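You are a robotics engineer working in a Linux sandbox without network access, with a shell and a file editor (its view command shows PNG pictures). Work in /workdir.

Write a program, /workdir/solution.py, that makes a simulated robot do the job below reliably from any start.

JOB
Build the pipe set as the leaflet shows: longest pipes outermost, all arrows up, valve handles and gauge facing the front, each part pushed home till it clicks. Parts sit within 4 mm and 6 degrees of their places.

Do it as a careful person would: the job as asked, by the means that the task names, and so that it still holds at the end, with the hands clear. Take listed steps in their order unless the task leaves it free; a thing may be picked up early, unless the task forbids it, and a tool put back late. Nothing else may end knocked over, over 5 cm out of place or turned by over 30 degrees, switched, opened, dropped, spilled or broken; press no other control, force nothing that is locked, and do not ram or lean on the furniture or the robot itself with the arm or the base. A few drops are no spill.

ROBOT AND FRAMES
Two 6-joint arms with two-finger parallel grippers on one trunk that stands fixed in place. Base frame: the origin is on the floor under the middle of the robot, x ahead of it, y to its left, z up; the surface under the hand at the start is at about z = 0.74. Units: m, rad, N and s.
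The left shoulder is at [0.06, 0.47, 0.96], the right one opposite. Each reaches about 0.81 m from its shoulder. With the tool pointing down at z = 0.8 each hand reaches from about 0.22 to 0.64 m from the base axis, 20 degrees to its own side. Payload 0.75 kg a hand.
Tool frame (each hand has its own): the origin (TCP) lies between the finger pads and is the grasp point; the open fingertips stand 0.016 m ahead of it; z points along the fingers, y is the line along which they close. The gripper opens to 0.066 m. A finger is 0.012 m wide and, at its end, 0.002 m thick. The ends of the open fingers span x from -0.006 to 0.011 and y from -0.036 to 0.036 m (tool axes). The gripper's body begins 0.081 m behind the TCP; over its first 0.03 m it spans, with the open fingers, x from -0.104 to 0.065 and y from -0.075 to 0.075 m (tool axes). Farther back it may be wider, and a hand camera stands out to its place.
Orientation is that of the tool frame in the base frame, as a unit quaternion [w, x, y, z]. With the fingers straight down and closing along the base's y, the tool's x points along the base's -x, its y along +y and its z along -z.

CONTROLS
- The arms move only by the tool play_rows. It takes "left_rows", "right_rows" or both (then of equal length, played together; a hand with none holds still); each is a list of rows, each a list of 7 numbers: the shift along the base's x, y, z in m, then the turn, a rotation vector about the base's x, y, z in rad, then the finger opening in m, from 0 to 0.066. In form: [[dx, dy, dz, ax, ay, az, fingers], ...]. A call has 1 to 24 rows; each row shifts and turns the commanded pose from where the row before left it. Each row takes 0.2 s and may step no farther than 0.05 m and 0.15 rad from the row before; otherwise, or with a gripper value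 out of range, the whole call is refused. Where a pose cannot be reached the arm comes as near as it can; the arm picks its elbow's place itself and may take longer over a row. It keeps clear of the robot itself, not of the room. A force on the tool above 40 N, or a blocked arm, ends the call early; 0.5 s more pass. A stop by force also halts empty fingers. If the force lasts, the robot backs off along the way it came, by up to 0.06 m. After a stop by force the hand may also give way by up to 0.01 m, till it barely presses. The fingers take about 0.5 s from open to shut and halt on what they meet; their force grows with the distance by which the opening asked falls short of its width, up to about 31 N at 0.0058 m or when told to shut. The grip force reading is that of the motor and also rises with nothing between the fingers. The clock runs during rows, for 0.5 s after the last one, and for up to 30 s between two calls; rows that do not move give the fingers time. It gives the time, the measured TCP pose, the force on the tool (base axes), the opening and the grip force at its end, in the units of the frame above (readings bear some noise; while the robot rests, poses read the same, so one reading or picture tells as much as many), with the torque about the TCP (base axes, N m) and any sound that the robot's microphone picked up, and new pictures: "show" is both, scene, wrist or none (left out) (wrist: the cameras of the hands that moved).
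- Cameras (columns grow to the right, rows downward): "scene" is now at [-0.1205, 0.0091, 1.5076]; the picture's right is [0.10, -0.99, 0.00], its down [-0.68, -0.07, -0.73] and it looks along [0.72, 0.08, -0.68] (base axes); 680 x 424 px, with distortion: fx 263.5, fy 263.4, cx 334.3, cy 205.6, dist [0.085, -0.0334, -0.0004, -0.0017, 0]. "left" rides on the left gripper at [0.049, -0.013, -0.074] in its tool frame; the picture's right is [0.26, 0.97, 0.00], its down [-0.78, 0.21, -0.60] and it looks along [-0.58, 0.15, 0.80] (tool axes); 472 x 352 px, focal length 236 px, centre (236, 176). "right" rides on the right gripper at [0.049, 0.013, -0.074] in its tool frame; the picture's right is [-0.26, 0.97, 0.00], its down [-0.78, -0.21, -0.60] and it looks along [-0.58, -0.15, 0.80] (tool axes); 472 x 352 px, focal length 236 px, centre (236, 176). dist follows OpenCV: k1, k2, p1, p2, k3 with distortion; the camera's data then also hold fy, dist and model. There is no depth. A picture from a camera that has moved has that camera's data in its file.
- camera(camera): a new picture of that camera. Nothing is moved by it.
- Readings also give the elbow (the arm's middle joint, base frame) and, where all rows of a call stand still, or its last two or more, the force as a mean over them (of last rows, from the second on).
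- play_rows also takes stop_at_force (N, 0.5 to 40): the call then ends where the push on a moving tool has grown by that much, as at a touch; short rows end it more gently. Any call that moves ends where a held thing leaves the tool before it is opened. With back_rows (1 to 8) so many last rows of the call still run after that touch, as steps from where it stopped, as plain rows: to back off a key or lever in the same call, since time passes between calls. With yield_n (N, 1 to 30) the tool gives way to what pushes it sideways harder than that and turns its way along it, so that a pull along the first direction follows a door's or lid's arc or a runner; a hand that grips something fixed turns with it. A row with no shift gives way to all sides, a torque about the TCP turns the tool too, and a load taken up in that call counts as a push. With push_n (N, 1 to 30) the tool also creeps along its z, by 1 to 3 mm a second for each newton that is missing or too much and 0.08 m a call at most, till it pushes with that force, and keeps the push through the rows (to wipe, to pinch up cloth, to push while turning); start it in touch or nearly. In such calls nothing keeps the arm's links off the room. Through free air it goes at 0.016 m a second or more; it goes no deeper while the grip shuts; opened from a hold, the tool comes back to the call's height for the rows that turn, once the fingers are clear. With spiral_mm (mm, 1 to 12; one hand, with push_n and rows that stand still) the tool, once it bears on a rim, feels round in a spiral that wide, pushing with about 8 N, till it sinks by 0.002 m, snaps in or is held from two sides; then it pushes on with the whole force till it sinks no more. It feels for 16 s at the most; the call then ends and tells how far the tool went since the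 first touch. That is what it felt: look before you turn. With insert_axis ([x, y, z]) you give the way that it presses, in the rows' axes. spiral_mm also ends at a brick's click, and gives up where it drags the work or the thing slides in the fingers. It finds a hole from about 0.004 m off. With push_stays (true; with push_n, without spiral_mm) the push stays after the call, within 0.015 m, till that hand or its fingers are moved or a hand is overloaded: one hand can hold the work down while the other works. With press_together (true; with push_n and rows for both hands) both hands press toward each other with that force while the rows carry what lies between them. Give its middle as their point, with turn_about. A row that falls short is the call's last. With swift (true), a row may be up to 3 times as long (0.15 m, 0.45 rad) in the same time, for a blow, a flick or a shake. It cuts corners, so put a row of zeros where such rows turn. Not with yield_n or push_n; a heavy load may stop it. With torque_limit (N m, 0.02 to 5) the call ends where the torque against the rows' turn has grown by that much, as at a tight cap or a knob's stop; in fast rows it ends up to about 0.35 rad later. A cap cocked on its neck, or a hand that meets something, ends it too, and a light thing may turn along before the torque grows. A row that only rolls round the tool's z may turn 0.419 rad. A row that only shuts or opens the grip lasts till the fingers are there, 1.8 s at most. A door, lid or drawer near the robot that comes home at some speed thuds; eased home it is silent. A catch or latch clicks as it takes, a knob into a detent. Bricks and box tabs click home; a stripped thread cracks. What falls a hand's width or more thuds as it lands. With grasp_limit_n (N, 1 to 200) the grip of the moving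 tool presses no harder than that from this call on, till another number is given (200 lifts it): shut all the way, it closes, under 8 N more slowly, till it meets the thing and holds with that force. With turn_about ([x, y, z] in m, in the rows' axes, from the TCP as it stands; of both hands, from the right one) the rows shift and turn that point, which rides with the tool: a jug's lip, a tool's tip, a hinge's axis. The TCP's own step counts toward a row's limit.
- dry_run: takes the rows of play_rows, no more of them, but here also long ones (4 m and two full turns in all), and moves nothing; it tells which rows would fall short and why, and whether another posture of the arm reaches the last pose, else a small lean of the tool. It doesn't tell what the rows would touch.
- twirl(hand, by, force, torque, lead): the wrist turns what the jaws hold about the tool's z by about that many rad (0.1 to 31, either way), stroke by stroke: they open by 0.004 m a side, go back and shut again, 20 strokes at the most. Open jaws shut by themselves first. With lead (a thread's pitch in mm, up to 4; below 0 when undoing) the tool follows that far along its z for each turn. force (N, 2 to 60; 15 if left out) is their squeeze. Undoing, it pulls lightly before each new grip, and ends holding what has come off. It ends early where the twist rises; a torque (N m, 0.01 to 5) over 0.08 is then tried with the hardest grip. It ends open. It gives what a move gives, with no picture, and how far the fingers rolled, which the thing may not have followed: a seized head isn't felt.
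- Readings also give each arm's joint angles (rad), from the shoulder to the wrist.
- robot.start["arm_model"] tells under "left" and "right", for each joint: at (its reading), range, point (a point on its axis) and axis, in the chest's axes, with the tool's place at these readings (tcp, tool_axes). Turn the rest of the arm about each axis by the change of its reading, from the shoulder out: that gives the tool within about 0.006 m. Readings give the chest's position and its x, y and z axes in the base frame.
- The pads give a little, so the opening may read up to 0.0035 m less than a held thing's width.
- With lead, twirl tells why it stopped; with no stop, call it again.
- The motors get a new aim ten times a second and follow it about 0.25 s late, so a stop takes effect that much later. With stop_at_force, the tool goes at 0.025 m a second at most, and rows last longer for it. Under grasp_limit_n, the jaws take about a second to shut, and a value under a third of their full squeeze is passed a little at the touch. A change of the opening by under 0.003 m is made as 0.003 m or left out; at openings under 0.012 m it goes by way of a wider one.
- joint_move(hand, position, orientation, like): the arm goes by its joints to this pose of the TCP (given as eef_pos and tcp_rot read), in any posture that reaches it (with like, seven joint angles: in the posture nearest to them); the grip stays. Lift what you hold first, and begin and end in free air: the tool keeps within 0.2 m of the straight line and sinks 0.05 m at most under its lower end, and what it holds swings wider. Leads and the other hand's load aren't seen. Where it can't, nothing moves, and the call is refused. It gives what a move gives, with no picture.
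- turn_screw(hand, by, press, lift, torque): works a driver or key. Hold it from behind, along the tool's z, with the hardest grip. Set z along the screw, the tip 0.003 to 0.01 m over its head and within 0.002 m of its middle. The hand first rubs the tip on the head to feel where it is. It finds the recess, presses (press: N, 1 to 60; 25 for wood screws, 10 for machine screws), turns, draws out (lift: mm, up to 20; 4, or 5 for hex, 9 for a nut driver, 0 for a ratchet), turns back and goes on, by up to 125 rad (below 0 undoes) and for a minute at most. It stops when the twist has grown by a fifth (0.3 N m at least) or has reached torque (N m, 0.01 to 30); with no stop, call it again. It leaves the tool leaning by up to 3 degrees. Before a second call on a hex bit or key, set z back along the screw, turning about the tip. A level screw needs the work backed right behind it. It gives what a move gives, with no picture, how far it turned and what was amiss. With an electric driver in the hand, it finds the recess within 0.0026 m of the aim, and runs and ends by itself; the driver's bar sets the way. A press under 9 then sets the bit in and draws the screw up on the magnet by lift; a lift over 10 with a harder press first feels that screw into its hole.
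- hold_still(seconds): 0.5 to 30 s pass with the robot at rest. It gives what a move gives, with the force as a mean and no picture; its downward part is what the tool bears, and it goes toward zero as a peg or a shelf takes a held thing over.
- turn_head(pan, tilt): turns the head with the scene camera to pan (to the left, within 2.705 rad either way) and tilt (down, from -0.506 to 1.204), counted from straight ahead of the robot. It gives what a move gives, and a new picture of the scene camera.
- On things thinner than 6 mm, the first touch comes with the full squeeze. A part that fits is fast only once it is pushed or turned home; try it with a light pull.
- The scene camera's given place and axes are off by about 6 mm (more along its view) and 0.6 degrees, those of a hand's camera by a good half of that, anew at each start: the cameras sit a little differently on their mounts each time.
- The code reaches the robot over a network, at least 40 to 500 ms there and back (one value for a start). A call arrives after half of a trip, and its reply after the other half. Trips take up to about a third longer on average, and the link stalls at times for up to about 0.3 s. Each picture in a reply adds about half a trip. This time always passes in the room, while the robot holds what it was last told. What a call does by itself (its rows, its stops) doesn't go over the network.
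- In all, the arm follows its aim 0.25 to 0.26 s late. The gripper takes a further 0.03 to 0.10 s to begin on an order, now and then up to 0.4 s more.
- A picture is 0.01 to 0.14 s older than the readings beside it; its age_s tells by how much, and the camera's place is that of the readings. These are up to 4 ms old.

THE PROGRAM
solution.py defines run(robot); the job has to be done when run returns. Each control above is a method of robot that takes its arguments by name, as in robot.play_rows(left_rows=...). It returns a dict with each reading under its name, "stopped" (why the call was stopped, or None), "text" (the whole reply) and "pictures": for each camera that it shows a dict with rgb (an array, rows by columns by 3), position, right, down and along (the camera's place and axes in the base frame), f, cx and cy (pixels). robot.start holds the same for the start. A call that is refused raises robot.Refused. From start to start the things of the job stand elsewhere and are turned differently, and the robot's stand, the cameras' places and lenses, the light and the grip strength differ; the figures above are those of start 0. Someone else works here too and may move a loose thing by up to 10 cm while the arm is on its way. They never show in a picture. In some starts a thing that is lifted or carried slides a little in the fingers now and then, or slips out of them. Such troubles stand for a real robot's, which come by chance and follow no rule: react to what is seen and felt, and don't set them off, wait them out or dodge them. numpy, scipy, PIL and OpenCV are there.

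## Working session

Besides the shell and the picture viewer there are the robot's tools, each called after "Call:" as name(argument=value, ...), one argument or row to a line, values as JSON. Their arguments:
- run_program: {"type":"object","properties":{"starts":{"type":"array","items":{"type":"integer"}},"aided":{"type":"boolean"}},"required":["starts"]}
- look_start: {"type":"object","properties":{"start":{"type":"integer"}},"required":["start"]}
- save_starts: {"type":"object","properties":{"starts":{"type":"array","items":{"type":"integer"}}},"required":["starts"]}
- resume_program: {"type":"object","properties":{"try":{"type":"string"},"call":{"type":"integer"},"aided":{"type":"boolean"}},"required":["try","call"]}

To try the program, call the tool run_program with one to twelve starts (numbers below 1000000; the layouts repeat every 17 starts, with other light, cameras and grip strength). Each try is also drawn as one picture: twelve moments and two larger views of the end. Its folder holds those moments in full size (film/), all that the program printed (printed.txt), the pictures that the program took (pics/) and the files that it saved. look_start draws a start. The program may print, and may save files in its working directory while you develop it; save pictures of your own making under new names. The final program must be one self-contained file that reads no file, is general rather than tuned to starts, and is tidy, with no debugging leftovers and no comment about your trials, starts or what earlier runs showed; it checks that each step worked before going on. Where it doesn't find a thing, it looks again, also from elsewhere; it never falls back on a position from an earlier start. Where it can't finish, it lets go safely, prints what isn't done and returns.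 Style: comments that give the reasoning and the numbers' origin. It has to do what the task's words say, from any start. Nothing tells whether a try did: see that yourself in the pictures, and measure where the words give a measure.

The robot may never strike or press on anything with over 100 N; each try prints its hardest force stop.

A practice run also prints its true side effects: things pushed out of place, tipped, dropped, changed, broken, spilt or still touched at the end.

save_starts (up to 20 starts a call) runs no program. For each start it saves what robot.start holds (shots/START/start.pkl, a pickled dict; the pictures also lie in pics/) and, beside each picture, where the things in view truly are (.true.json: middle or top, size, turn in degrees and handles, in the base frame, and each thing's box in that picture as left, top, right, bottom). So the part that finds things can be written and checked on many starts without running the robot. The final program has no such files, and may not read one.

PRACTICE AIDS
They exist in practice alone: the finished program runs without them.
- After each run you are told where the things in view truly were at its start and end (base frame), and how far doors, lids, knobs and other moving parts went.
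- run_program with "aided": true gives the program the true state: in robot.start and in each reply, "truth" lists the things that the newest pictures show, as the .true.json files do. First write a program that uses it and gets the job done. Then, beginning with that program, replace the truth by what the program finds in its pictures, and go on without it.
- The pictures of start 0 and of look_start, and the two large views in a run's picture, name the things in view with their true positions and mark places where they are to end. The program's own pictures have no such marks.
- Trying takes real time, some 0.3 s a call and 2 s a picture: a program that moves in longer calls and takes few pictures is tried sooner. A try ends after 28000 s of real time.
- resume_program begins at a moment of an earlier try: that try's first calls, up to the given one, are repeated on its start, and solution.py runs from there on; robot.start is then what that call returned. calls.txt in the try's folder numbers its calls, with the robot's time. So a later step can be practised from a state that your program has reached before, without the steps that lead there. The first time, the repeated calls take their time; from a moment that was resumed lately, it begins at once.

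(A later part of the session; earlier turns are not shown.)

```bash
cd /workdir/dev; ls; wc -l s/*.py; cat s/pa_work.py
```

```text
__pycache__
an1.py
an2.py
an3.py
an4.py
boxpose.py
build.py
cache
cal_0.npy
cal_7.npy
cal_8.npy
calib.py
calk_0.npy
calk_7.npy
calk_8.npy
chk.py
ctl.py
ctx.sh
design.py
ds.py
ed.py
endchk.py
final_022.py
g1.py
g2.py
hook.py
kinfit.py
lay.py
lg.sh
lib.py
o2.py
o3.py
o4.py
ortho.py
pv.py
rec.py
rp.py
s
s_018
s_019b
s_019c
s_020
s_022
s_027
sfm.py
sfm0.pkl
sfm2.out
sfm2.py
sheet.py
sol.py
st2.py
st3.py
stiff.py
t1.py
t10.py
t11.py
t12.py
t13.py
t14.py
t15.py
t16.py
t17.py
t2.py
t20.py
t21.py
t22.py
t23.py
t24.py
t25.py
t26.py
t27.py
t28.py
t29.py
t3.py
t30.py
t31.py
t32.py
t33.py
t34.py
t35.py
t36.py
t37.py
t38.py
t39.py
t4.py
t40.py
t41.py
t42.py
t43.py
t44.py
t45.py
t46.py
t47.py
t48.py
t49.py
t5.py
t50.py
t51.py
t52.py
t53.py
t54.py
t55.py
t56.py
t57.py
t58.py
t59.py
t6.py
t60.py
t61.py
t62.py
t63.py
t64.py
t65.py
t66.py
t7.py
t8.py
t9.py
tr.py
vis.py
   167 s/p1_maths.py
   293 s/p2_shapes.py
   240 s/p3_arms.py
   180 s/p4_views.py
   174 s/p5_fit.py
   249 s/p6_find.py
   161 s/p7_space.py
   186 s/p8_world.py
   253 s/p9_grips.py
   560 s/pa_work.py
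    87 s/pb_job.py
  2550 total
# ----------------------------------------------------------------------------------------------
# Picking up, setting down and pushing home.
# ----------------------------------------------------------------------------------------------

BACK = pose(-STAND_OFF * Z)
IN_HAND = leave([2.5, 1, 2.5], [3, 5, 3])  # the pads centre a part, but it may slide and swing between them
BETWEEN_ARMS = leave(3, 1.5)               # how far the two arms differ on where a thing is
NEAR = 4 * MM                              # the last gap between a part and what it goes in
ROLLS = np.outer([-1, 1], [8, 16, 30, 45, 60]).ravel()  # degrees; a fit finds a handle from about 10 off, a dial from 5
# A fitting clicks at 15 to 24 N, and the joints' friction takes up some of each push. The pads slide
# from about 20 N on, by 2 mm for each newton too many, so the steps are small there.
PUSHES, HARDEST_PUSH = (13, 17, *range(19, 32, 2), *range(34, 54, 4)), 31
FINGERTIP = np.array([8, 0, 16]) * MM  # the lowest corner of leaning fingers
PRESSING_OPENING = 13 * MM             # too wide for the tips to wedge in a bore, narrow enough for the plug's head


def foot(part):
    return part.pose()[:3, 3]


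def miss(part):
    """How far the part's foot is from home, and how it is turned, in the axes of its seat."""
    return twist_between(np.eye(4), inv(part.base.pose() @ part.seat) @ part.pose())


def tool_at(part, gap):
    """The pose of the holding hand that has the part so far above its home."""
    return part.base.pose() @ pose(gap * Z) @ part.seat @ inv(part.local)


def confirm(thing, tallies):
    """Make sure that a fit has found enough of the edges of a thing and of what sits in it."""
    tally = sum(tally for t, tally in tallies.items() if thing in t.lineage())
    LOG('      support', thing.name, tally.round(), tally[0] / (tally[1] + 1))  #D
    if gone(tally):
        raise Trouble("the %s is not where it was" % thing.name)


class Hands(World):
    def refit(self, views, part, freedom):
        """Fit a part from where it is thought to be and from around there, and keep the best.

        Each start has a handicap, in edge points. That of a roll or of a pipe's twin is high: where a
        handle, dial or end is hidden, what is known from earlier pictures should stand.
        """
        tried, before = [], part.local
        offsets = 2.4 * np.diag(freedom)[freedom >= leave(2, 4)]
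        starts = [(before, 0), *((moved(before, offset, np.zeros(3)), 4) for offset in (*offsets, *-offsets))]
        if part.wings:
            starts += [(before @ pose(R=spin(2, roll * DEG)), min(4 + abs(roll), 20)) for roll in ROLLS]
        elif part.shape.flip is not None:
            starts += [(before @ twin, 20) for twin in part.shape.twins]
        for start, handicap in starts:
            part.local = start
            tallies = fit(views, {part: freedom}, self.scene, 10, slack=dict.fromkeys(views, 0))
            found, due = tallies[part]
            tried.append((found - 0.35 * due - handicap, part.local, tallies))
        _, part.local, tallies = max(tried, key=lambda t: t[0])
        LOG('    refit', (apply(part.local, part.middle) - apply(before, part.middle)) / MM, twist_between(before, part.local)[3:] / DEG, np.round([t[0] for t in tried]), tallies[part].round())  #D
        return tallies

    def inspect(self, part):
        """Look closely at a part that is not held: is it still there, and which way round is it?"""
        T = part.pose()
        # From the side, so that its outline tells most, and with the handle or dial in view.
        views = self.look_at(apply(T, part.shape.points[::len(part.shape.points) // 40]), 0.09 + part.shape.radius, 2,
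                             lambda d: np.exp(-2 * (d @ T[:3, 2]) ** 2) * (1.3 - part.front * d @ T[:3, 1]) * (d[:, 2] > 0.25))
        if views:
            best_twin(views, part, self.scene, 8)
            confirm(part, fit(views, {part: self.freedom(part, 2, 3)}, self.scene, 4))
            if angle_between(T[:3, :3].ravel(), part.pose()[:3, :3].ravel()) > 0.3:
                part.clues = None
            turn_right_way(views, part, self.scene)
            self.stand_straight(part)
            LOG('    inspect', len(views), (part.centre() - apply(T, part.middle)) / MM, twist_between(T, part.pose())[3:] / DEG)  #D

    def grasp(self, part, move, freedom):
        """Shut the fingers on a part that rests. A last picture from the hand itself takes out the arm's own error."""
        arm = move.arm
        confirm(part, self.refit(self.pictures(arm), part, freedom))
        goal = part.pose() @ move.grip
        if norm(twist_between(arm.T, goal)[3:]) > 20 * DEG:  # then there may be no room for the hand
            raise Trouble("the %s lies another way than planned" % part.name)
        arm.way_out, arm.release = goal @ BACK, move.opening
        self.straight(arm, goal @ pose(-0.03 * Z))
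        self.straight(arm, goal, speed=0.01)
        self.settle(arm, goal)
        LOG('      at', twist_between(arm.T, goal) / leave(1, 1), arm.force)  #D
        if norm(goal[:3, 3] - arm.T[:3, 3]) > 6 * MM:  # shut there, the fingertips would barely hold it
            raise Trouble("the fingers were stopped short of the " + part.name)
        self.set_opening(arm, 0)
        LOG('      width', arm.width / MM, move.width / MM, arm.squeeze)  #D
        if abs(arm.width + 2 * MM - move.width) > 4 * MM:  # the pads give by about 2 mm
            raise Trouble("the fingers missed the " + part.name)
        arm.held, arm.hold, arm.fumbles = part, arm.width, 0
        part.parent, part.local = arm, inv(move.grip)

    def let_go(self, arm, parent, T):
        """Open the fingers and draw them back; the part is then in that thing, at that pose."""
        arm.held.attach(parent, T)
        arm.held, arm.way_out = None, arm.T @ BACK
        self.relax(arm)
        self.set_opening(arm, arm.release)
        self.back_off(arm)

    def back_off(self, arm):
        goal, arm.way_out = arm.way_out, None
        self.straight(arm, goal, speed=0.015)

    def look_in_hand(self, arm):
        self.refit(self.pictures(arm), arm.held, IN_HAND)

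    def pick(self, part, move):
        arm = move.arm
        self.go(arm, joints_for(arm.side, move.place @ move.grip @ BACK), move.opening)
        self.grasp(part, move, self.freedom(part, 2, 1))
        arm.way_out = pose(move.rise * Z) @ arm.T
        self.back_off(arm)
        self.look_in_hand(arm)

    def take_over(self, part, move):
        arm, giver = move.arm, self.other(move.arm)
        self.go(giver, joints_for(giver.side, move.place @ inv(part.local)))
        self.look_in_hand(giver)
        self.go(arm, joints_for(arm.side, part.pose() @ move.grip @ BACK), move.opening, park=False)
        local = part.local
        part.attach(self.table)  # for the taker it is a thing that rests in the air
        try:
            self.grasp(part, move, BETWEEN_ARMS)
        except Trouble:
            # Of what the taker has seen only the roll is kept; the rest bears its own arm's error.
            roll = rotvec((inv(giver.T @ local) @ part.pose())[:3, :3])[2]
            part.parent, part.local = giver, local @ pose(R=spin(2, roll))
            raise
        arm.way_out = None
        self.let_go(giver, arm, part.pose())
        self.look_in_hand(arm)

    def set_down(self, part, move):
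        arm, part.local = move.arm, inv(move.grip)
        self.go(arm, joints_for(arm.side, pose(LIFT * Z) @ move.place @ move.grip))
        self.look_in_hand(arm)
        goal = move.place @ inv(part.local)
        arm.way_out = arm.T
        self.straight(arm, pose(0.01 * Z) @ goal)
        # The joints are soft, so a touch shows as the hand staying above its aim.
        for depth in np.arange(4, 24, 4) * MM:
            self.straight(arm, pose(-depth * Z) @ goal, speed=0.004)
            LOG('    set down', twist_between(arm.T, goal) / leave(1, 1), arm.force)  #D
            if arm.T[2, 3] > goal[2, 3] - depth + 2 * MM:
                return self.let_go(arm, self.table, move.place)
        raise Trouble("the %s did not touch the table" % part.name)

    def watch(self, arm, part):
        """Bring the other hand's camera to see the joint from another side. Gives the arms that look."""
        other, T = self.other(arm), part.pose()
        points = apply(T, np.vstack([part.shape.points[::len(part.shape.points) // 12],
                                     *(8 * MM * ring(1, 1) + z * Z for z in (0, -HOVER, -HOVER - 0.015))]))
        own = unit(apply(arm.T, arm.camera()[:3, 3]) - part.centre())
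        # A hard push aims 3 cm beyond home, and the robot refuses an aim that is in the other arm.
        descent = joints_for(arm.side, pose(-np.linspace(0, part.travel + HOVER + 0.03, 4)[:, None] * Z) @ arm.T)

        def liking(d):
            across = 1.05 - (unit(d * [1, 1, 0]) @ unit(own * [1, 1, 0])) ** 2
            roll = np.clip(part.roll_sight(own @ T[:3, :3]) + part.roll_sight(d @ T[:3, :3]), 0.03, 0.6)
            return across * roll * np.exp(-((d[:, 2] - 0.3) / 0.45) ** 2) * (1.6 - part.front * d @ T[:3, 1])

        q, seen = self.viewpoint(other, points, 0.13, liking, descent)
        LOG('    watch', seen)  #D
        if seen < 0.3:
            return [arm]
        self.go(other, q, park=False)
        return [arm, other]

    def measure(self, views, part, freedom, board_shift):
        """Fit the part and what it goes in. The first camera is taken as right, so its arm's error drops out."""
        board = part.base.lineage()[-2]
        free = {part: freedom, part.base: leave(0.4, 0.5), board: leave([1, 1, 0.7], [0.1, 0.1, 0.25]) * board_shift}
        before = {t: t.local for t in free}  #D
        tallies = fit(views, free, self.scene, 10, slack=dict(zip(views, (0, leave(2.5, 0.4)))))
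        LOG('    measure', *[(np.r_[apply(t.local, t.middle) - apply(b, t.middle), twist_between(b, t.local)[3:]] / leave(1, 1), round(support(tallies[t]), 2)) for t, b in before.items()])  #D
        confirm(board, tallies)
        return tallies

    def line_up(self, arms, part):
        """From hovering over the seat, come down to a small gap, in line with it."""
        views = self.pictures(*arms)
        self.refit(views[:1], part, IN_HAND)
        self.measure(views, part, IN_HAND, 3)
        confirm(part, self.refit(views, part, IN_HAND))
        turn_right_way(views, part, self.scene)
        LOG('    miss', miss(part) / leave(1, 1))  #D
        if norm(miss(part)[3:]) > 25 * DEG:
            raise Trouble("the %s is held another way than planned" % part.name)
        for _ in range(4):
            # Coming down to the gap leaves the joints' friction as it will be on the way in.
            self.straight(arms[0], tool_at(part, part.travel + 0.012), tool_at(part, part.travel + NEAR), speed=0.005)
            self.measure(self.pictures(*arms), part, IN_HAND, 1.5)
            LOG('    miss', miss(part) / leave(1, 1))  #D
            if norm(miss(part)[:2]) < 1.1 * MM and norm(miss(part)[3:]) < 1.5 * DEG:
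                break

    def lower(self, arm, part):
        """Go down by stages. A socket's rim is met at once and a cover's lip 12 mm later, so check after each."""
        def down_to(gap):
            self.play({arm: arm.rows_along(paced(arm.side, arm.line(tool_at(part, gap)), 0.005))})
            LOG('    down', round(gap / MM), miss(part) / leave(1, 1), arm.force)  #D
            return miss(part)[2]

        circles = spin(2, np.arange(24) * 50 * DEG)[..., 0] * np.linspace(1, 4, 24)[:, None] - 4 * Z
        for aim, needed in part.travel - np.array([(9, 4), (22, 15 if part.travel > DEPTH * MM else 10)]) * MM:
            wiggles = 0
            while down_to(aim) > needed:
                if wiggles == 2:
                    raise Trouble("the %s caught on the rim" % part.name)
                # Widening circles with a light touch let it slip in.
                self.play({arm: arm.rows_along(joints_for(arm.side, pose(circles * MM) @ tool_at(part, miss(part)[2])))})
                LOG('    wiggled', miss(part) / leave(1, 1), arm.force)  #D
                wiggles += 1
        down_to(0)

    def push(self, arm, home, point):
        """Push down on a point, harder each time, till the click. Well beyond home it is the pads that slide.

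        Tells whether something bore the push.
        """
        q, borne = joints_for(arm.side, home), 0
        for force in PUSHES:
            if self.clicked or norm(arm.force) > HARDEST_PUSH or arm.T[2, 3] < home[2, 3] - 5 * MM:
                break
            self.play({arm: arm.rows_along([q] * 3, arm.give(-force * Z, point=point))})
            borne = max(borne, arm.force[2])
            LOG('    push', force, twist_between(home, arm.T) / leave(1, 1), arm.force)  #D
        return borne > PUSHES[0]

    def press(self, arm, part):
        """Push a part home with the fingertips on its top, which takes more than the pads' friction does."""
        crown, n = apply(part.pose(), part.crown), 1500
        R = tool_axes(RNG.uniform(-np.pi, np.pi, n), RNG.uniform(0, 1.2, n))
        T = pose(crown - R @ FINGERTIP, R)
        Q = joints_for(arm.side, T)
        costs = awkwardness(Q, T) + norm((Q - arm.q) * JOINT_LEVERS)
        some, fingers = np.argsort(costs)[:200], np.full(200, PRESSING_OPENING)
        costs = costs[some] + tightness(self.space(arm, [part], []), T[some], fingers, fingers, np.full(200, 2 * HOVER))
        if np.isfinite(costs.min()):
            touch = T[some[costs.argmin()]]
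            LOG('    press', costs.min(), joints_for(arm.side, touch))  #D
            self.go(arm, joints_for(arm.side, pose(2 * HOVER * Z) @ touch), arm.opening)
            self.set_opening(arm, PRESSING_OPENING)
            arm.way_out = arm.T
            self.straight(arm, pose(NEAR * Z) @ touch, speed=0.01)
            self.push(arm, touch, crown)
< truncated lines 385-417 >
... recover(self):
        """Find out what the hands still hold, and get them out of tight spots."""
        for arm in self.arms:
            if arm.has_lost:
                part, arm.held, self.focus = arm.held, None, arm.held.centre()
                part.parent, part.local = self.table, None
        for arm in self.arms:
            if not arm.held and arm.opening <= PRESSING_OPENING:
                self.set_opening(arm, max(arm.release, arm.width + 0.012))
            if arm.way_out is not None:
                self.back_off(arm)


# ----------------------------------------------------------------------------------------------
# Deciding what to do next.
# ----------------------------------------------------------------------------------------------

HARD = 2.8             # a pick that costs more has little room for the hand, or is at the end of the arm's reach
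COVER_LEAN = 46 * DEG  # fingers that are more level cannot take a cover from the table
SOCKET_REACH = 0.67    # about as far from a shoulder as such fingers get
SLIDE = leave([200, 200, 0], [0, 0, 25])


class Fitter(Hands):
    def __init__(self, robot):
        self.board, holders, self.parts = pipe_set()
        super().__init__(robot, [self.board, *holders, *self.parts])
        self.unsure = False  # whether the scene has to be looked at again before going on
        self.cleared = []    # the pairs of a part and a neighbour that has been moved for its sake
        self.board_steps = 0

    @property
    def loose(self):
        return [part for part in self.parts if part.parent is self.table and part.local is not None]

    @contextmanager
    def supposing(self, places):
        """For the time being, have things in other places: {thing: (parent, pose there)}."""
        before = {thing: (thing.parent, thing.local) for thing in places}
        try:
            for thing, place in places.items():
                thing.parent, thing.local = place
            yield
        finally:
            for thing, place in before.items():
                thing.parent, thing.local = place

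    def free_spots(self, part):
        """Places on the near side of the table with room for a part and a hand, well spread."""
        points = np.vstack([self.strange, *(apply(t.pose(), t.shape.points[::3]) for t in self.scene if t is not part)])
        grid = np.mgrid[0.27:0.48:0.02, -0.45:0.45:0.02].reshape(2, -1).T
        # The table's edge gets a wider berth than things do, as a part may roll.
        gap = np.minimum(tree_of(points[:, :2]).query(grid)[0], grid[:, 0] - self.edge - 0.025)
        gap -= norm(part.shape.points[:, :2]).max()
        worth, spots = np.where(gap > 0.02, np.minimum(gap, 0.07) - 0.08 * abs(grid[:, 1]) + 1, 0), []
        while worth.any() and len(spots) < 10:
            spots.append(grid[worth.argmax()])
            worth[norm(grid - spots[-1]) < 0.08] = 0
        return spots

    def rise(self, part):
        """How far a part must be lifted to come free; one that has dropped onto its seat has the farthest to go."""
        on_seat = norm(miss(part)[:2]) < 0.01 and abs(miss(part)[2]) < part.travel
        return max(LIFT, on_seat * (part.travel + HOVER - miss(part)[2]))

    def next_move(self, part, aside, daring=0):
        # Straight to its seat if that is easy; else by way of standing it up; else by way of laying it down, too.
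        turns = spin(2, TURNS[::3])
        standing, lying = turns if part.front else turns[:1], turns @ spin(0, np.resize([-1, 1], 8) * np.pi / 2)
        stages = [(ways, part.shape.points) for ways in ([], standing, lying)]
        table = self.table.local
        if part.parent in self.arms:
            table = pose(3 * MM * Z) @ table  # fingertips that touch down that much before the part do no harm
            # Whatever the grip, fingers that point down can let go just over the table.
            tip = apply(inv(part.local), FINGERTIP)
            stages.append((tool_axes(TURNS[::3], 0) @ part.local[:3, :3], np.vstack([part.shape.points, tip])))
        for brush in np.array([0, 2, 4, 6]) * MM:
            spaces = [self.space(arm, [part], [], brush) for arm in self.arms]
            rests = [part.pose(), part.base.pose() @ part.seat]
            for ways, points in stages[aside:]:
                for spot, R in itertools.product(self.free_spots(part) if len(ways) else [], ways):
                    rests.append(table @ pose(np.r_[spot - R[:2] @ part.middle, -(points @ R[2]).min()], R))
                rises = np.r_[self.rise(part), part.travel + HOVER, [LIFT] * (len(rests) - 2)]
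                planner = Planner(spaces, part, np.array(rests), rises, daring)
                if not planner.holder and np.isinf(planner.picking_cost()):
                    break
                move = planner.best_move(aside)
                if move.cost < (np.inf if len(ways) else SET_DOWN_COST + 3):
                    LOG('    brush', brush / MM) if brush else 0  #D
                    return move
        raise Trouble("neither hand can take the %s to its place" % part.name)

    def difficulty(self, part, without=(), margin=0, lean=np.pi):
        """What it costs to pick the part up, were those things not there; up to twice what counts as hard."""
        spaces = [self.space(arm, [part, *without], [], -margin) for arm in self.arms]
        return min(Planner(spaces, part, np.array([part.pose()] * 2), np.full(2, self.rise(part))).picking_cost(lean), 2 * HARD)

    def covers_difficulty(self):
        """What it costs to put the covers on the long pipes, which of all steps needs the board nearest."""
        with self.supposing({part: (part.base, part.seat) for part in self.parts[:8]}):
            return max(self.difficulty(cover, self.loose, lean=COVER_LEAN) for cover in self.parts[6:8])

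    def in_the_way(self, part):
        """A loose neighbour that makes it hard to pick the part up, and is itself easier to take."""
        cost = self.difficulty(part)
        for other in sorted(self.loose, key=lambda p: norm(p.centre() - part.centre()))[1:4] if cost > HARD else ():
            if (part, other) not in self.cleared and max(self.difficulty(part, [other]), self.difficulty(other)) < cost - 1:
                self.cleared.append((part, other))
                return other

    def better_board_place(self):
        """Where the board should go if a socket is out of reach or it bars the way to a part.

        Gives that pose, or None if it may stay, and the loose parts that are in its way.
        """
        board, now = self.board, self.board.pose()
        barred = [part for part in self.loose if self.difficulty(part, self.loose) > 1.8 * HARD
                  and self.difficulty(part, [*self.loose, board]) < 1.8 * HARD]
        twists = np.vstack([np.zeros(6), RNG.uniform(-1, 1, (4000, 6)) * RNG.uniform(0, 1, (4000, 1)) * SLIDE])
        places = moved(now, twists, now[:3, 3])
        sockets = apply(places, [part.seat[:3, 3] for part in self.parts if part.base is board])
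        reach = np.min([norm((sockets - shoulder)[..., :2]) for shoulder in SHOULDER.values()], 0).max(1)
        if not barred and reach[0] < SOCKET_REACH + 0.02 and self.covers_difficulty() < 0.7 * HARD:
            return None, []
        others = {t: apply(t.pose(), t.shape.points) for t in self.scene if board not in t.lineage()} | {None: self.strange}
        outlines = [p[thinned(p * [1, 1, 0], 8 * MM)] for p in others.values()]

        def gaps(twist):
            """The gap between the board, moved by that much, and each other thing, seen from above."""
            back = inv(moved(now, twist, now[:3, 3]))
            return np.array([(abs(apply(back, p)[:, :2]) - BOARD_HALF).max(1).min(initial=1) for p in outlines])

        least, tried = np.minimum(gaps(twists[0]) - MM, 8 * MM), []
        overhang = self.edge + 0.06 - sockets[..., 0].min(1)  # the board reaches about that far beyond its sockets
        costs = 100 * np.maximum([reach - SOCKET_REACH, overhang], 0).sum(0) + norm(twists * [8, 8, 0, 0, 0, 2])
        for k in np.argsort(costs + bool(barred) * RNG.uniform(0, 3, len(costs)) * (costs > costs[0])):
            sweep = np.array([gaps(share * twists[k]) for share in (0.25, 0.5, 0.75, 1)])
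            struck = (sweep < least).any(0)
            in_way = list(itertools.compress(others, struck))
            if set(in_way) <= set(self.loose) - set(barred):
                with self.supposing({board: (None, places[k])}):
                    picks = sum(self.difficulty(part, self.loose, 6 * MM) for part in barred)  # it won't land exactly
                    picks += self.covers_difficulty()
                tried.append((costs[k] + picks + np.exp(-sweep[-1, ~struck] / 0.015).sum() + len(in_way), k, in_way))
            if len(tried) > 80:
                break
        _, k, in_way = min(tried)
        LOG('  board', [p.name for p in barred], reach[0], np.array([t[0] for t in sorted(tried)[:4]]), twists[k] / leave(1, 1), reach[k], [p.name for p in in_way])  #D
        return places[k] if k else None, in_way

    def slide_board(self, goal):
        """Draw the board over the table by one of its inner sockets."""
        board, self.focus = self.board, self.board.centre()
        spaces = [self.space(arm, [board], []) for arm in self.arms]
        move = Planner(spaces, board, np.array([board.pose(), goal, goal]), np.zeros(3)).best_move(aside=True)
        if np.isinf(move.cost):
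            raise Trouble("neither hand can slide the board")
        arm = move.arm
        LOG('BOARD slide', arm.side, move.cost)  #D
        self.go(arm, joints_for(arm.side, move.place @ move.grip @ BACK), move.opening)
        self.grasp(board, move, RESTING)
        try:
            self.straight(arm, goal @ move.grip, speed=0.008)
            LOG('    slid', twist_between(arm.T, goal @ move.grip) / leave(1, 1), arm.force)  #D
        finally:
            self.let_go(arm, self.table, board.pose())
        self.unsure, self.focus = True, board.centre()

    def put_straight(self):
        """Undo what the last fit bent to suit one arm."""
        T = self.board.local
        self.board.local = pose(T[:3, 3] * [1, 1, 0], spin(2, np.arctan2(T[1, 0], T[0, 0])))
        for done in (part for part in self.parts if part.parent is part.base):
            done.local = done.seat
        for part in self.loose:
            self.stand_straight(part)

    def persist(self, step, *details):
        """Repeat a step till it tells that it is done. It is given the number of troubles that it has had."""
        troubles = 0
        for _ in range(30):
            try:
                if self.board.local is not None:
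                    self.put_straight()
                CHECK(self)  #D
                if self.unsure and self.scene:
                    self.recover()
                    self.search(self.focus)
                self.unsure = False
                if step(troubles, *details):
                    return
            except Trouble as trouble:
                LOG('TROUBLE', trouble)  #D
                self.unsure, troubles = True, troubles + 1
                for arm in self.arms:
                    arm.fumbles += 1
                if troubles > 7:
                    raise
                print("Looking again: %s." % trouble)
        raise Trouble("the work goes round in circles")

    def begin(self, troubles):
        """Survey the table; what is not found then is searched for."""
        if not self.scene:
            self.take_in(self.survey())
        self.unsure = len(self.scene) < len(self.things)
        return not self.unsure

    def put_aside(self, part):
        """Move a part to a free spot. That is only meant to help, so the work goes on if it has to stay."""
        try:
            self.persist(self.advance, part, True)
        except Trouble:
            if part.parent is not self.table:
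                raise

    def place_board(self, troubles):
        """One step of bringing the board to where it leaves room and is within reach. After six it stays as it is."""
        goal, in_way = self.better_board_place()
        self.board_steps += 1
        if goal is None or self.board_steps > 6:
            return True
        for part in in_way:
            self.put_aside(part)
        if not in_way:
            self.slide_board(goal)
        return False

    def sort_out(self):
        """Before anything is built, see to it that each part can be taken when its turn comes."""
        # Of two covers of one colour, the one nearer to the outer pipe goes there.
        for inner, outer in itertools.combinations(self.parts, 2):
            if inner.shape is outer.shape:
                with self.supposing({outer.base: (self.board, outer.base.seat)}):
                    if norm(inner.centre() - outer.base.centre()) < norm(outer.centre() - outer.base.centre()):
                        inner.local, outer.local = outer.local, inner.local
        for k, part in enumerate(self.parts):
            with self.supposing({done: (done.base, done.seat) for done in self.parts[:k]}):
                later = self.difficulty(part, self.loose)
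            if later > HARD and self.difficulty(part, self.loose) < later - 0.5:
                self.put_aside(part)

    def advance(self, troubles, part, aside=False):
        """One move of a part towards its seat, or aside to a free spot. Tells whether it has got there."""
        if part.parent is part.base:
            return True
        if part.parent is self.table:
            self.focus = part.centre()
            self.inspect(part)
            neighbour = not aside and self.in_the_way(part)
            if neighbour:
                self.put_aside(neighbour)
                return False
        # A grip that has failed twice is given up: the part is set down and taken anew.
        move = self.next_move(part, aside or part.parent in self.arms and part.parent.fumbles == 2, 0.4 * troubles)
        T = move.place @ move.grip  #D
        LOG(part.name.upper(), 'ASIDE' * aside, move.kind, move.arm.side, move.cost, 'pitch', round(np.degrees(np.arctan2(-T[2, 0], -T[2, 2]))), 'at', apply(move.grip, [.003, 0, .004]) / MM, 'q', joints_for(move.arm.side, T))  #D
        self.focus = move.place[:3, 3]
        getattr(self, move.kind)(part, move)
        return aside and move.kind == "set_down"

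    def build(self):
        self.persist(self.begin)
        self.persist(self.place_board)
        self.sort_out()
        for part in self.parts:
            self.persist(self.advance, part)

    def withdraw(self):
        """Put down what is still held, and take both hands away from the work."""
        for arm in 4 * self.arms:  # a round that finds nothing left to do moves nothing
            with suppress(Trouble):
                self.recover()
                if arm.held:
                    self.set_down(arm.held, self.next_move(arm.held, aside=True))
                self.park(arm)
```

```bash
cd /workdir/dev; sed -n 238,285p s/pa_work.py; cat s/p5_fit.py
```

```text
        crown, n = apply(part.pose(), part.crown), 1500
        R = tool_axes(RNG.uniform(-np.pi, np.pi, n), RNG.uniform(0, 1.2, n))
        T = pose(crown - R @ FINGERTIP, R)
        Q = joints_for(arm.side, T)
        costs = awkwardness(Q, T) + norm((Q - arm.q) * JOINT_LEVERS)
        some, fingers = np.argsort(costs)[:200], np.full(200, PRESSING_OPENING)
        costs = costs[some] + tightness(self.space(arm, [part], []), T[some], fingers, fingers, np.full(200, 2 * HOVER))
        if np.isfinite(costs.min()):
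            touch = T[some[costs.argmin()]]
            LOG('    press', costs.min(), joints_for(arm.side, touch))  #D
            self.go(arm, joints_for(arm.side, pose(2 * HOVER * Z) @ touch), arm.opening)
            self.set_opening(arm, PRESSING_OPENING)
            arm.way_out = arm.T
            self.straight(arm, pose(NEAR * Z) @ touch, speed=0.01)
            self.push(arm, touch, crown)
            self.back_off(arm)
            self.set_opening(arm, arm.release)

    def seat(self, part, move):
        arm, part.local = move.arm, inv(move.grip)
        self.go(arm, joints_for(arm.side, tool_at(part, part.travel + HOVER)))
        arms = self.watch(arm, part)
        arm.way_out = arm.T
        self.line_up(arms, part)
        self.clicked = False
        try:
            self.lower(arm, part)
            borne = self.push(arm, tool_at(part, 0), foot(part))
            if not borne or part.crown is None:
                raise Trouble("the %s did not click" % part.name)
        except Trouble:
            if not self.clicked:  # once it has clicked it is fast, and pulling at it would lift the board
                raise
        try:
            self.let_go(arm, part.base, part.base.pose() @ part.seat)
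            self.measure(self.pictures(*arms), part, leave([1, 1, 3], [2, 2, 4]), 3)
            part.off = miss(part)
            LOG('    check', miss(part) / leave(1, 1))  #D
            # A part that has clicked cannot be turned, so one that has turned too far is taken up anew.
            if not self.clicked and part.front * abs(part.off[5]) < 2.5 * DEG:
                self.press(arm, part)
        finally:
            if not self.clicked:
                part.attach(self.table)
        if not self.clicked:
            raise Trouble("the %s did not click" % part.name)

    def recover(self):
# ----------------------------------------------------------------------------------------------
# Things, and fitting their poses to the edges in pictures.
# ----------------------------------------------------------------------------------------------

@dataclass(eq=False)
class Thing:
    name: str
    shape: Shape
    key: int = WOOD           # the colour by which it is looked for
    front: bool = False       # whether its turn about its own z matters
    flat: bool = False        # whether it always lies flat on the table
    local: np.ndarray = None  # the pose in the parent's frame; None while it is not known
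    parent: object = None     # the arm that holds it or the thing that it sits in; None: the base
    clues: np.ndarray = None  # what pictures have told so far of which way round it is

    @property
    def middle(self):
        return self.shape.centre if self.shape else 0.4 * X

    def frame(self, view=None):
        """The parent's pose, now or when that picture was taken."""
        if isinstance(self.parent, Arm):
            return view.tools[self.parent] if view else self.parent.T
        return self.parent.pose(view) if self.parent else np.eye(4)

    def pose(self, view=None):
        return self.frame(view) @ self.local

    def centre(self, view=None):
        return apply(self.pose(view), self.middle)

    def lineage(self):
        return [self] + (self.parent.lineage() if isinstance(self.parent, Thing) else [])

    def attach(self, parent, T=None):
        """Give it another parent, where it is or at the pose T."""
        T = self.pose() if T is None else T
        self.parent = parent
        self.local = inv(self.frame()) @ T


def outline(view, wanted, scene, gap=3):
    """Where the edges of the wanted things should show, about gap pixels apart.

    Gives their points, pixels and normals in the picture, the materials behind and before the
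    normals, and the index of their thing in wanted. The rest of the scene may hide them.
    """
    found = [np.zeros((0, 7))]
    for k, thing in enumerate(wanted):
        T, centre = thing.pose(view), thing.centre(view)
        step = gap * norm(centre - view.eye) / view.f
        if angle_between(centre - view.eye, view.T[:3, 2]) < 0.9 + thing.shape.radius / norm(centre - view.eye):
            points, tangents = map(np.vstack, zip(*(s.edges(apply(inv(T), view.eye), step) for s in thing.shape.solids)))
            found.append(np.c_[apply(T, points), tangents @ T[:3, :3].T, np.full(len(points), k)])
    found = np.vstack(found)
    found = found[view.inside(view.project(found[:, :3]), 3)]
    points, owner, pixels = found[:, :3], found[:, 6].astype(int), view.project(found[:, :3])
    normals = unit(view.project(points + 1e-4 * found[:, 3:6]) - pixels) @ [[0, 1], [-1, 0]]
    # Two rays to each side tell whether this is an edge between two fields of some width.
    solids = [(t.shape.solids, t.pose(view)) for t in [*wanted, *(t for t in scene if t not in wanted)]]
    beside = np.concatenate([pixels + shift * normals for shift in (-0.2, 0.2, -1.2, 1.2)])
    hits = [x.reshape(4, -1) for x in cast(view.eye, view.rays(beside), solids + view.robot)]
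    flip = hits[0][1] < hits[0][0]
    normals[flip] *= -1
    depth, material, which = (np.where(flip, x[[1, 0, 3, 2]], x) for x in hits)
    distance, drop = norm(points - view.eye), depth[1] - depth[0]
    good = ((abs(depth[0] - distance) < 2 * MM + 0.012 * distance) & ((material[0] != material[1]) | (drop > 6 * MM))
            & ((which[0] == owner) | (which[1] == owner) & (drop < 2 * MM)) & (material[:2] == material[2:]).all(0))
    return points[good], pixels[good], normals[good], material[0, good], material[1, good], owner[good]


def edges_near(view, pixels, normals, inner, outer, reach):
    """The three best edges along each normal: how far off each is, and how well it suits (0 to 1)."""
    steps = np.arange(-reach - 2, reach + 7)
    at, image = pixels[:, None] + steps[:, None] * normals[:, None], view.rgb.astype(np.float32)
    tangents = normals[:, None, ::-1] * [1, -1]
    left, mid, right = (cv2.remap(image, (at + k * tangents).astype(np.float32), None, cv2.INTER_LINEAR,
                                  borderMode=cv2.BORDER_REPLICATE) for k in (-1, 0, 1))
    colour = (left + mid + right) / 3
    slope, aslant = norm(colour[:, 2:] - colour[:, :-2]), norm(left - right)[:, 2:-6]
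    before, here, after = slope[:, :-6], slope[:, 1:-5], slope[:, 2:-4]
    offset = steps[2:-6] + 0.5 * (before - after) / np.minimum(before - 2 * here + after, -1e-3)
    strength = np.maximum(here - aslant, 0) ** 2 * ((here > before) & (here >= after))
    faint = 2 + 0.1 * colour[:, 2:-6].mean(-1)  # contrast counts in proportion to the brightness
    # The colours should go over from the one material to the other.
    seen = view.arm.palette.likeness(colour)
    inside, outside = (np.take_along_axis(seen, material[:, None, None], 2)[..., 0] for material in (inner, outer))
    wall = (outer[:, None] == TABLE) * seen[:, -3:, [WHITE, GREY, OTHER]].sum(2).mean(1, keepdims=True)
    lead = (inside * (1 - wall * inside[:, -3:].mean(1, keepdims=True)) - outside)[:, :-4]
    change = np.clip((lead[:, :-4] + lead[:, 1:-3] - lead[:, 3:-1] - lead[:, 4:]) / 3, 0, 1)
    # That tells nothing of white before a white wall. There the outline is the edge beyond which all is calm.
    stir = np.maximum.accumulate(slope[:, ::-1], 1)[:, ::-1][:, 4:-2]
    change = np.maximum(change, 0.8 * wall * np.exp(-(stir / (0.5 * faint + 0.12 * here)) ** 2))
    suits = strength / (strength + faint ** 2) * np.where(inner[:, None] == outer[:, None], 0.15, 0.04 + change)
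    best = np.argsort(-suits, 1)[:, :3]
    return np.take_along_axis(offset, best, 1), np.take_along_axis(suits, best, 1)


def leave(shift, turn):
    """How far off a pose may be, in mm and degrees: one number for all axes, or one for each."""
    return np.r_[np.ones(3) * shift * MM, np.ones(3) * turn * DEG]


VIEW_SLACK = leave(0.5, 0.1)  # what is left of a camera's error after calibration


def fit(views, free, scene, reach=8, slack=None, known=None):
    """Move the free things ({thing: leave, in the parent's axes}) till their edges match the views.

    Each camera may shift a little; one that is given a slack of its own ({view: leave}) stays
    shifted. Given what is known of the arms' errors, those are corrected as well, and known is
    updated. Returns for each thing that moves the number of edge points that were found where
    they should be, and the number that should show.
    """
    wanted, arms = [t for t in scene if any(a in free for a in t.lineage())], sorted(views[0].stood, key=lambda a: a.side)
    first = {t: 6 * k for k, t in enumerate(free)}
    own, errors = 6 * len(free), 24 * (known is not None)
    total, tally, slack = np.zeros(own + errors), {}, slack or {}
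    for reach in (reach, 4) if reach > 4 else (reach,):
        seen = []
        for view in views:
            points, pixels, normals, inner, outer, owner = outline(view, wanted, scene)
            if not len(points):
                continue
            # How far an edge moves along its normal when its point moves.
            p = (points - view.eye) @ view.T[:3, :3]
            pull = np.c_[normals, -(normals * p[:, :2]).sum(1) / p[:, 2]] * view.f / p[:, 2:] @ view.T[:3, :3].T
            camera = -np.c_[pull, np.cross(points - view.eye, pull)]
            camera[np.array([t.parent is view.arm for t in wanted])[owner]] = 0  # what it holds moves with it
            J = np.zeros((len(points), own + errors))
            for k, thing in enumerate(wanted):
                for mover in (a for a in thing.lineage() if a in free):
                    i, R = owner == k, mover.frame(view)[:3, :3]
                    J[i, first[mover]:first[mover] + 6] = np.c_[
                        pull[i] @ R, np.cross(points[i] - mover.centre(view), pull[i]) @ R] * free[mover]
            if errors:
                J[:, own:] = camera @ error_response(arms, view)
            seen.append((view, slack.get(view, VIEW_SLACK), J, camera, owner, inner != outer,
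                         *edges_near(view, pixels, normals, inner, outer, reach)))
        prior = np.eye(own + errors)
        if errors:
            prior[own:, own:] = known
        step, shifts, tally = np.zeros(own + errors), np.zeros((len(seen), 6)), np.zeros((len(wanted), 2))
        for blur in [*np.geomspace(reach / 1.5, 0.7, 9), 0.7, 0.7]:
            H, g, backs = prior.copy(), -prior @ total, []
            tally[:] = 0
            for (view, scale, J, camera, owner, clear, offset, suits), shift in zip(seen, shifts):
                C = camera * scale
                miss = offset - (J @ step + C @ shift)[:, None]
                share = suits * np.exp(-0.5 * (miss / blur) ** 2)
                share /= share.sum(1, keepdims=True) + 0.06
                # Neighbouring points err alike, so each counts as if it were good to two blurs only.
                weight, target = share.sum(1) / (2 * blur) ** 2, (share * offset).sum(1) / (2 * blur) ** 2
                # The camera's own shift is eliminated here and worked out again below.
                loose, link = np.linalg.inv((C.T * weight) @ C + np.eye(6)), (C.T * weight) @ J
                drag = C.T @ target - view.shift * scale / (scale ** 2 + 1e-12)
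                H += (J.T * weight) @ J - link.T @ loose @ link
                g += J.T @ target - link.T @ loose @ drag
                backs.append((loose, link, drag))
                np.add.at(tally, owner, np.c_[share.sum(1) * clear, clear])
            step = np.linalg.solve(H, g)
            shifts = [loose @ (drag - link @ step) for loose, link, drag in backs]
        total += step
        for (view, scale, *_), shift in zip(seen, shifts):
            if view in slack:
                view.shift = view.shift + shift * scale
                view.place()
        for thing, k in first.items():
            thing.local = moved(thing.local, step[k:k + 6] * free[thing], apply(thing.local, thing.middle))
        if errors:
            correct(arms, views, step[own:])
    if errors:
        known[:] = np.linalg.inv(np.linalg.inv(H)[own:, own:])
    return dict(zip(wanted, tally))
```

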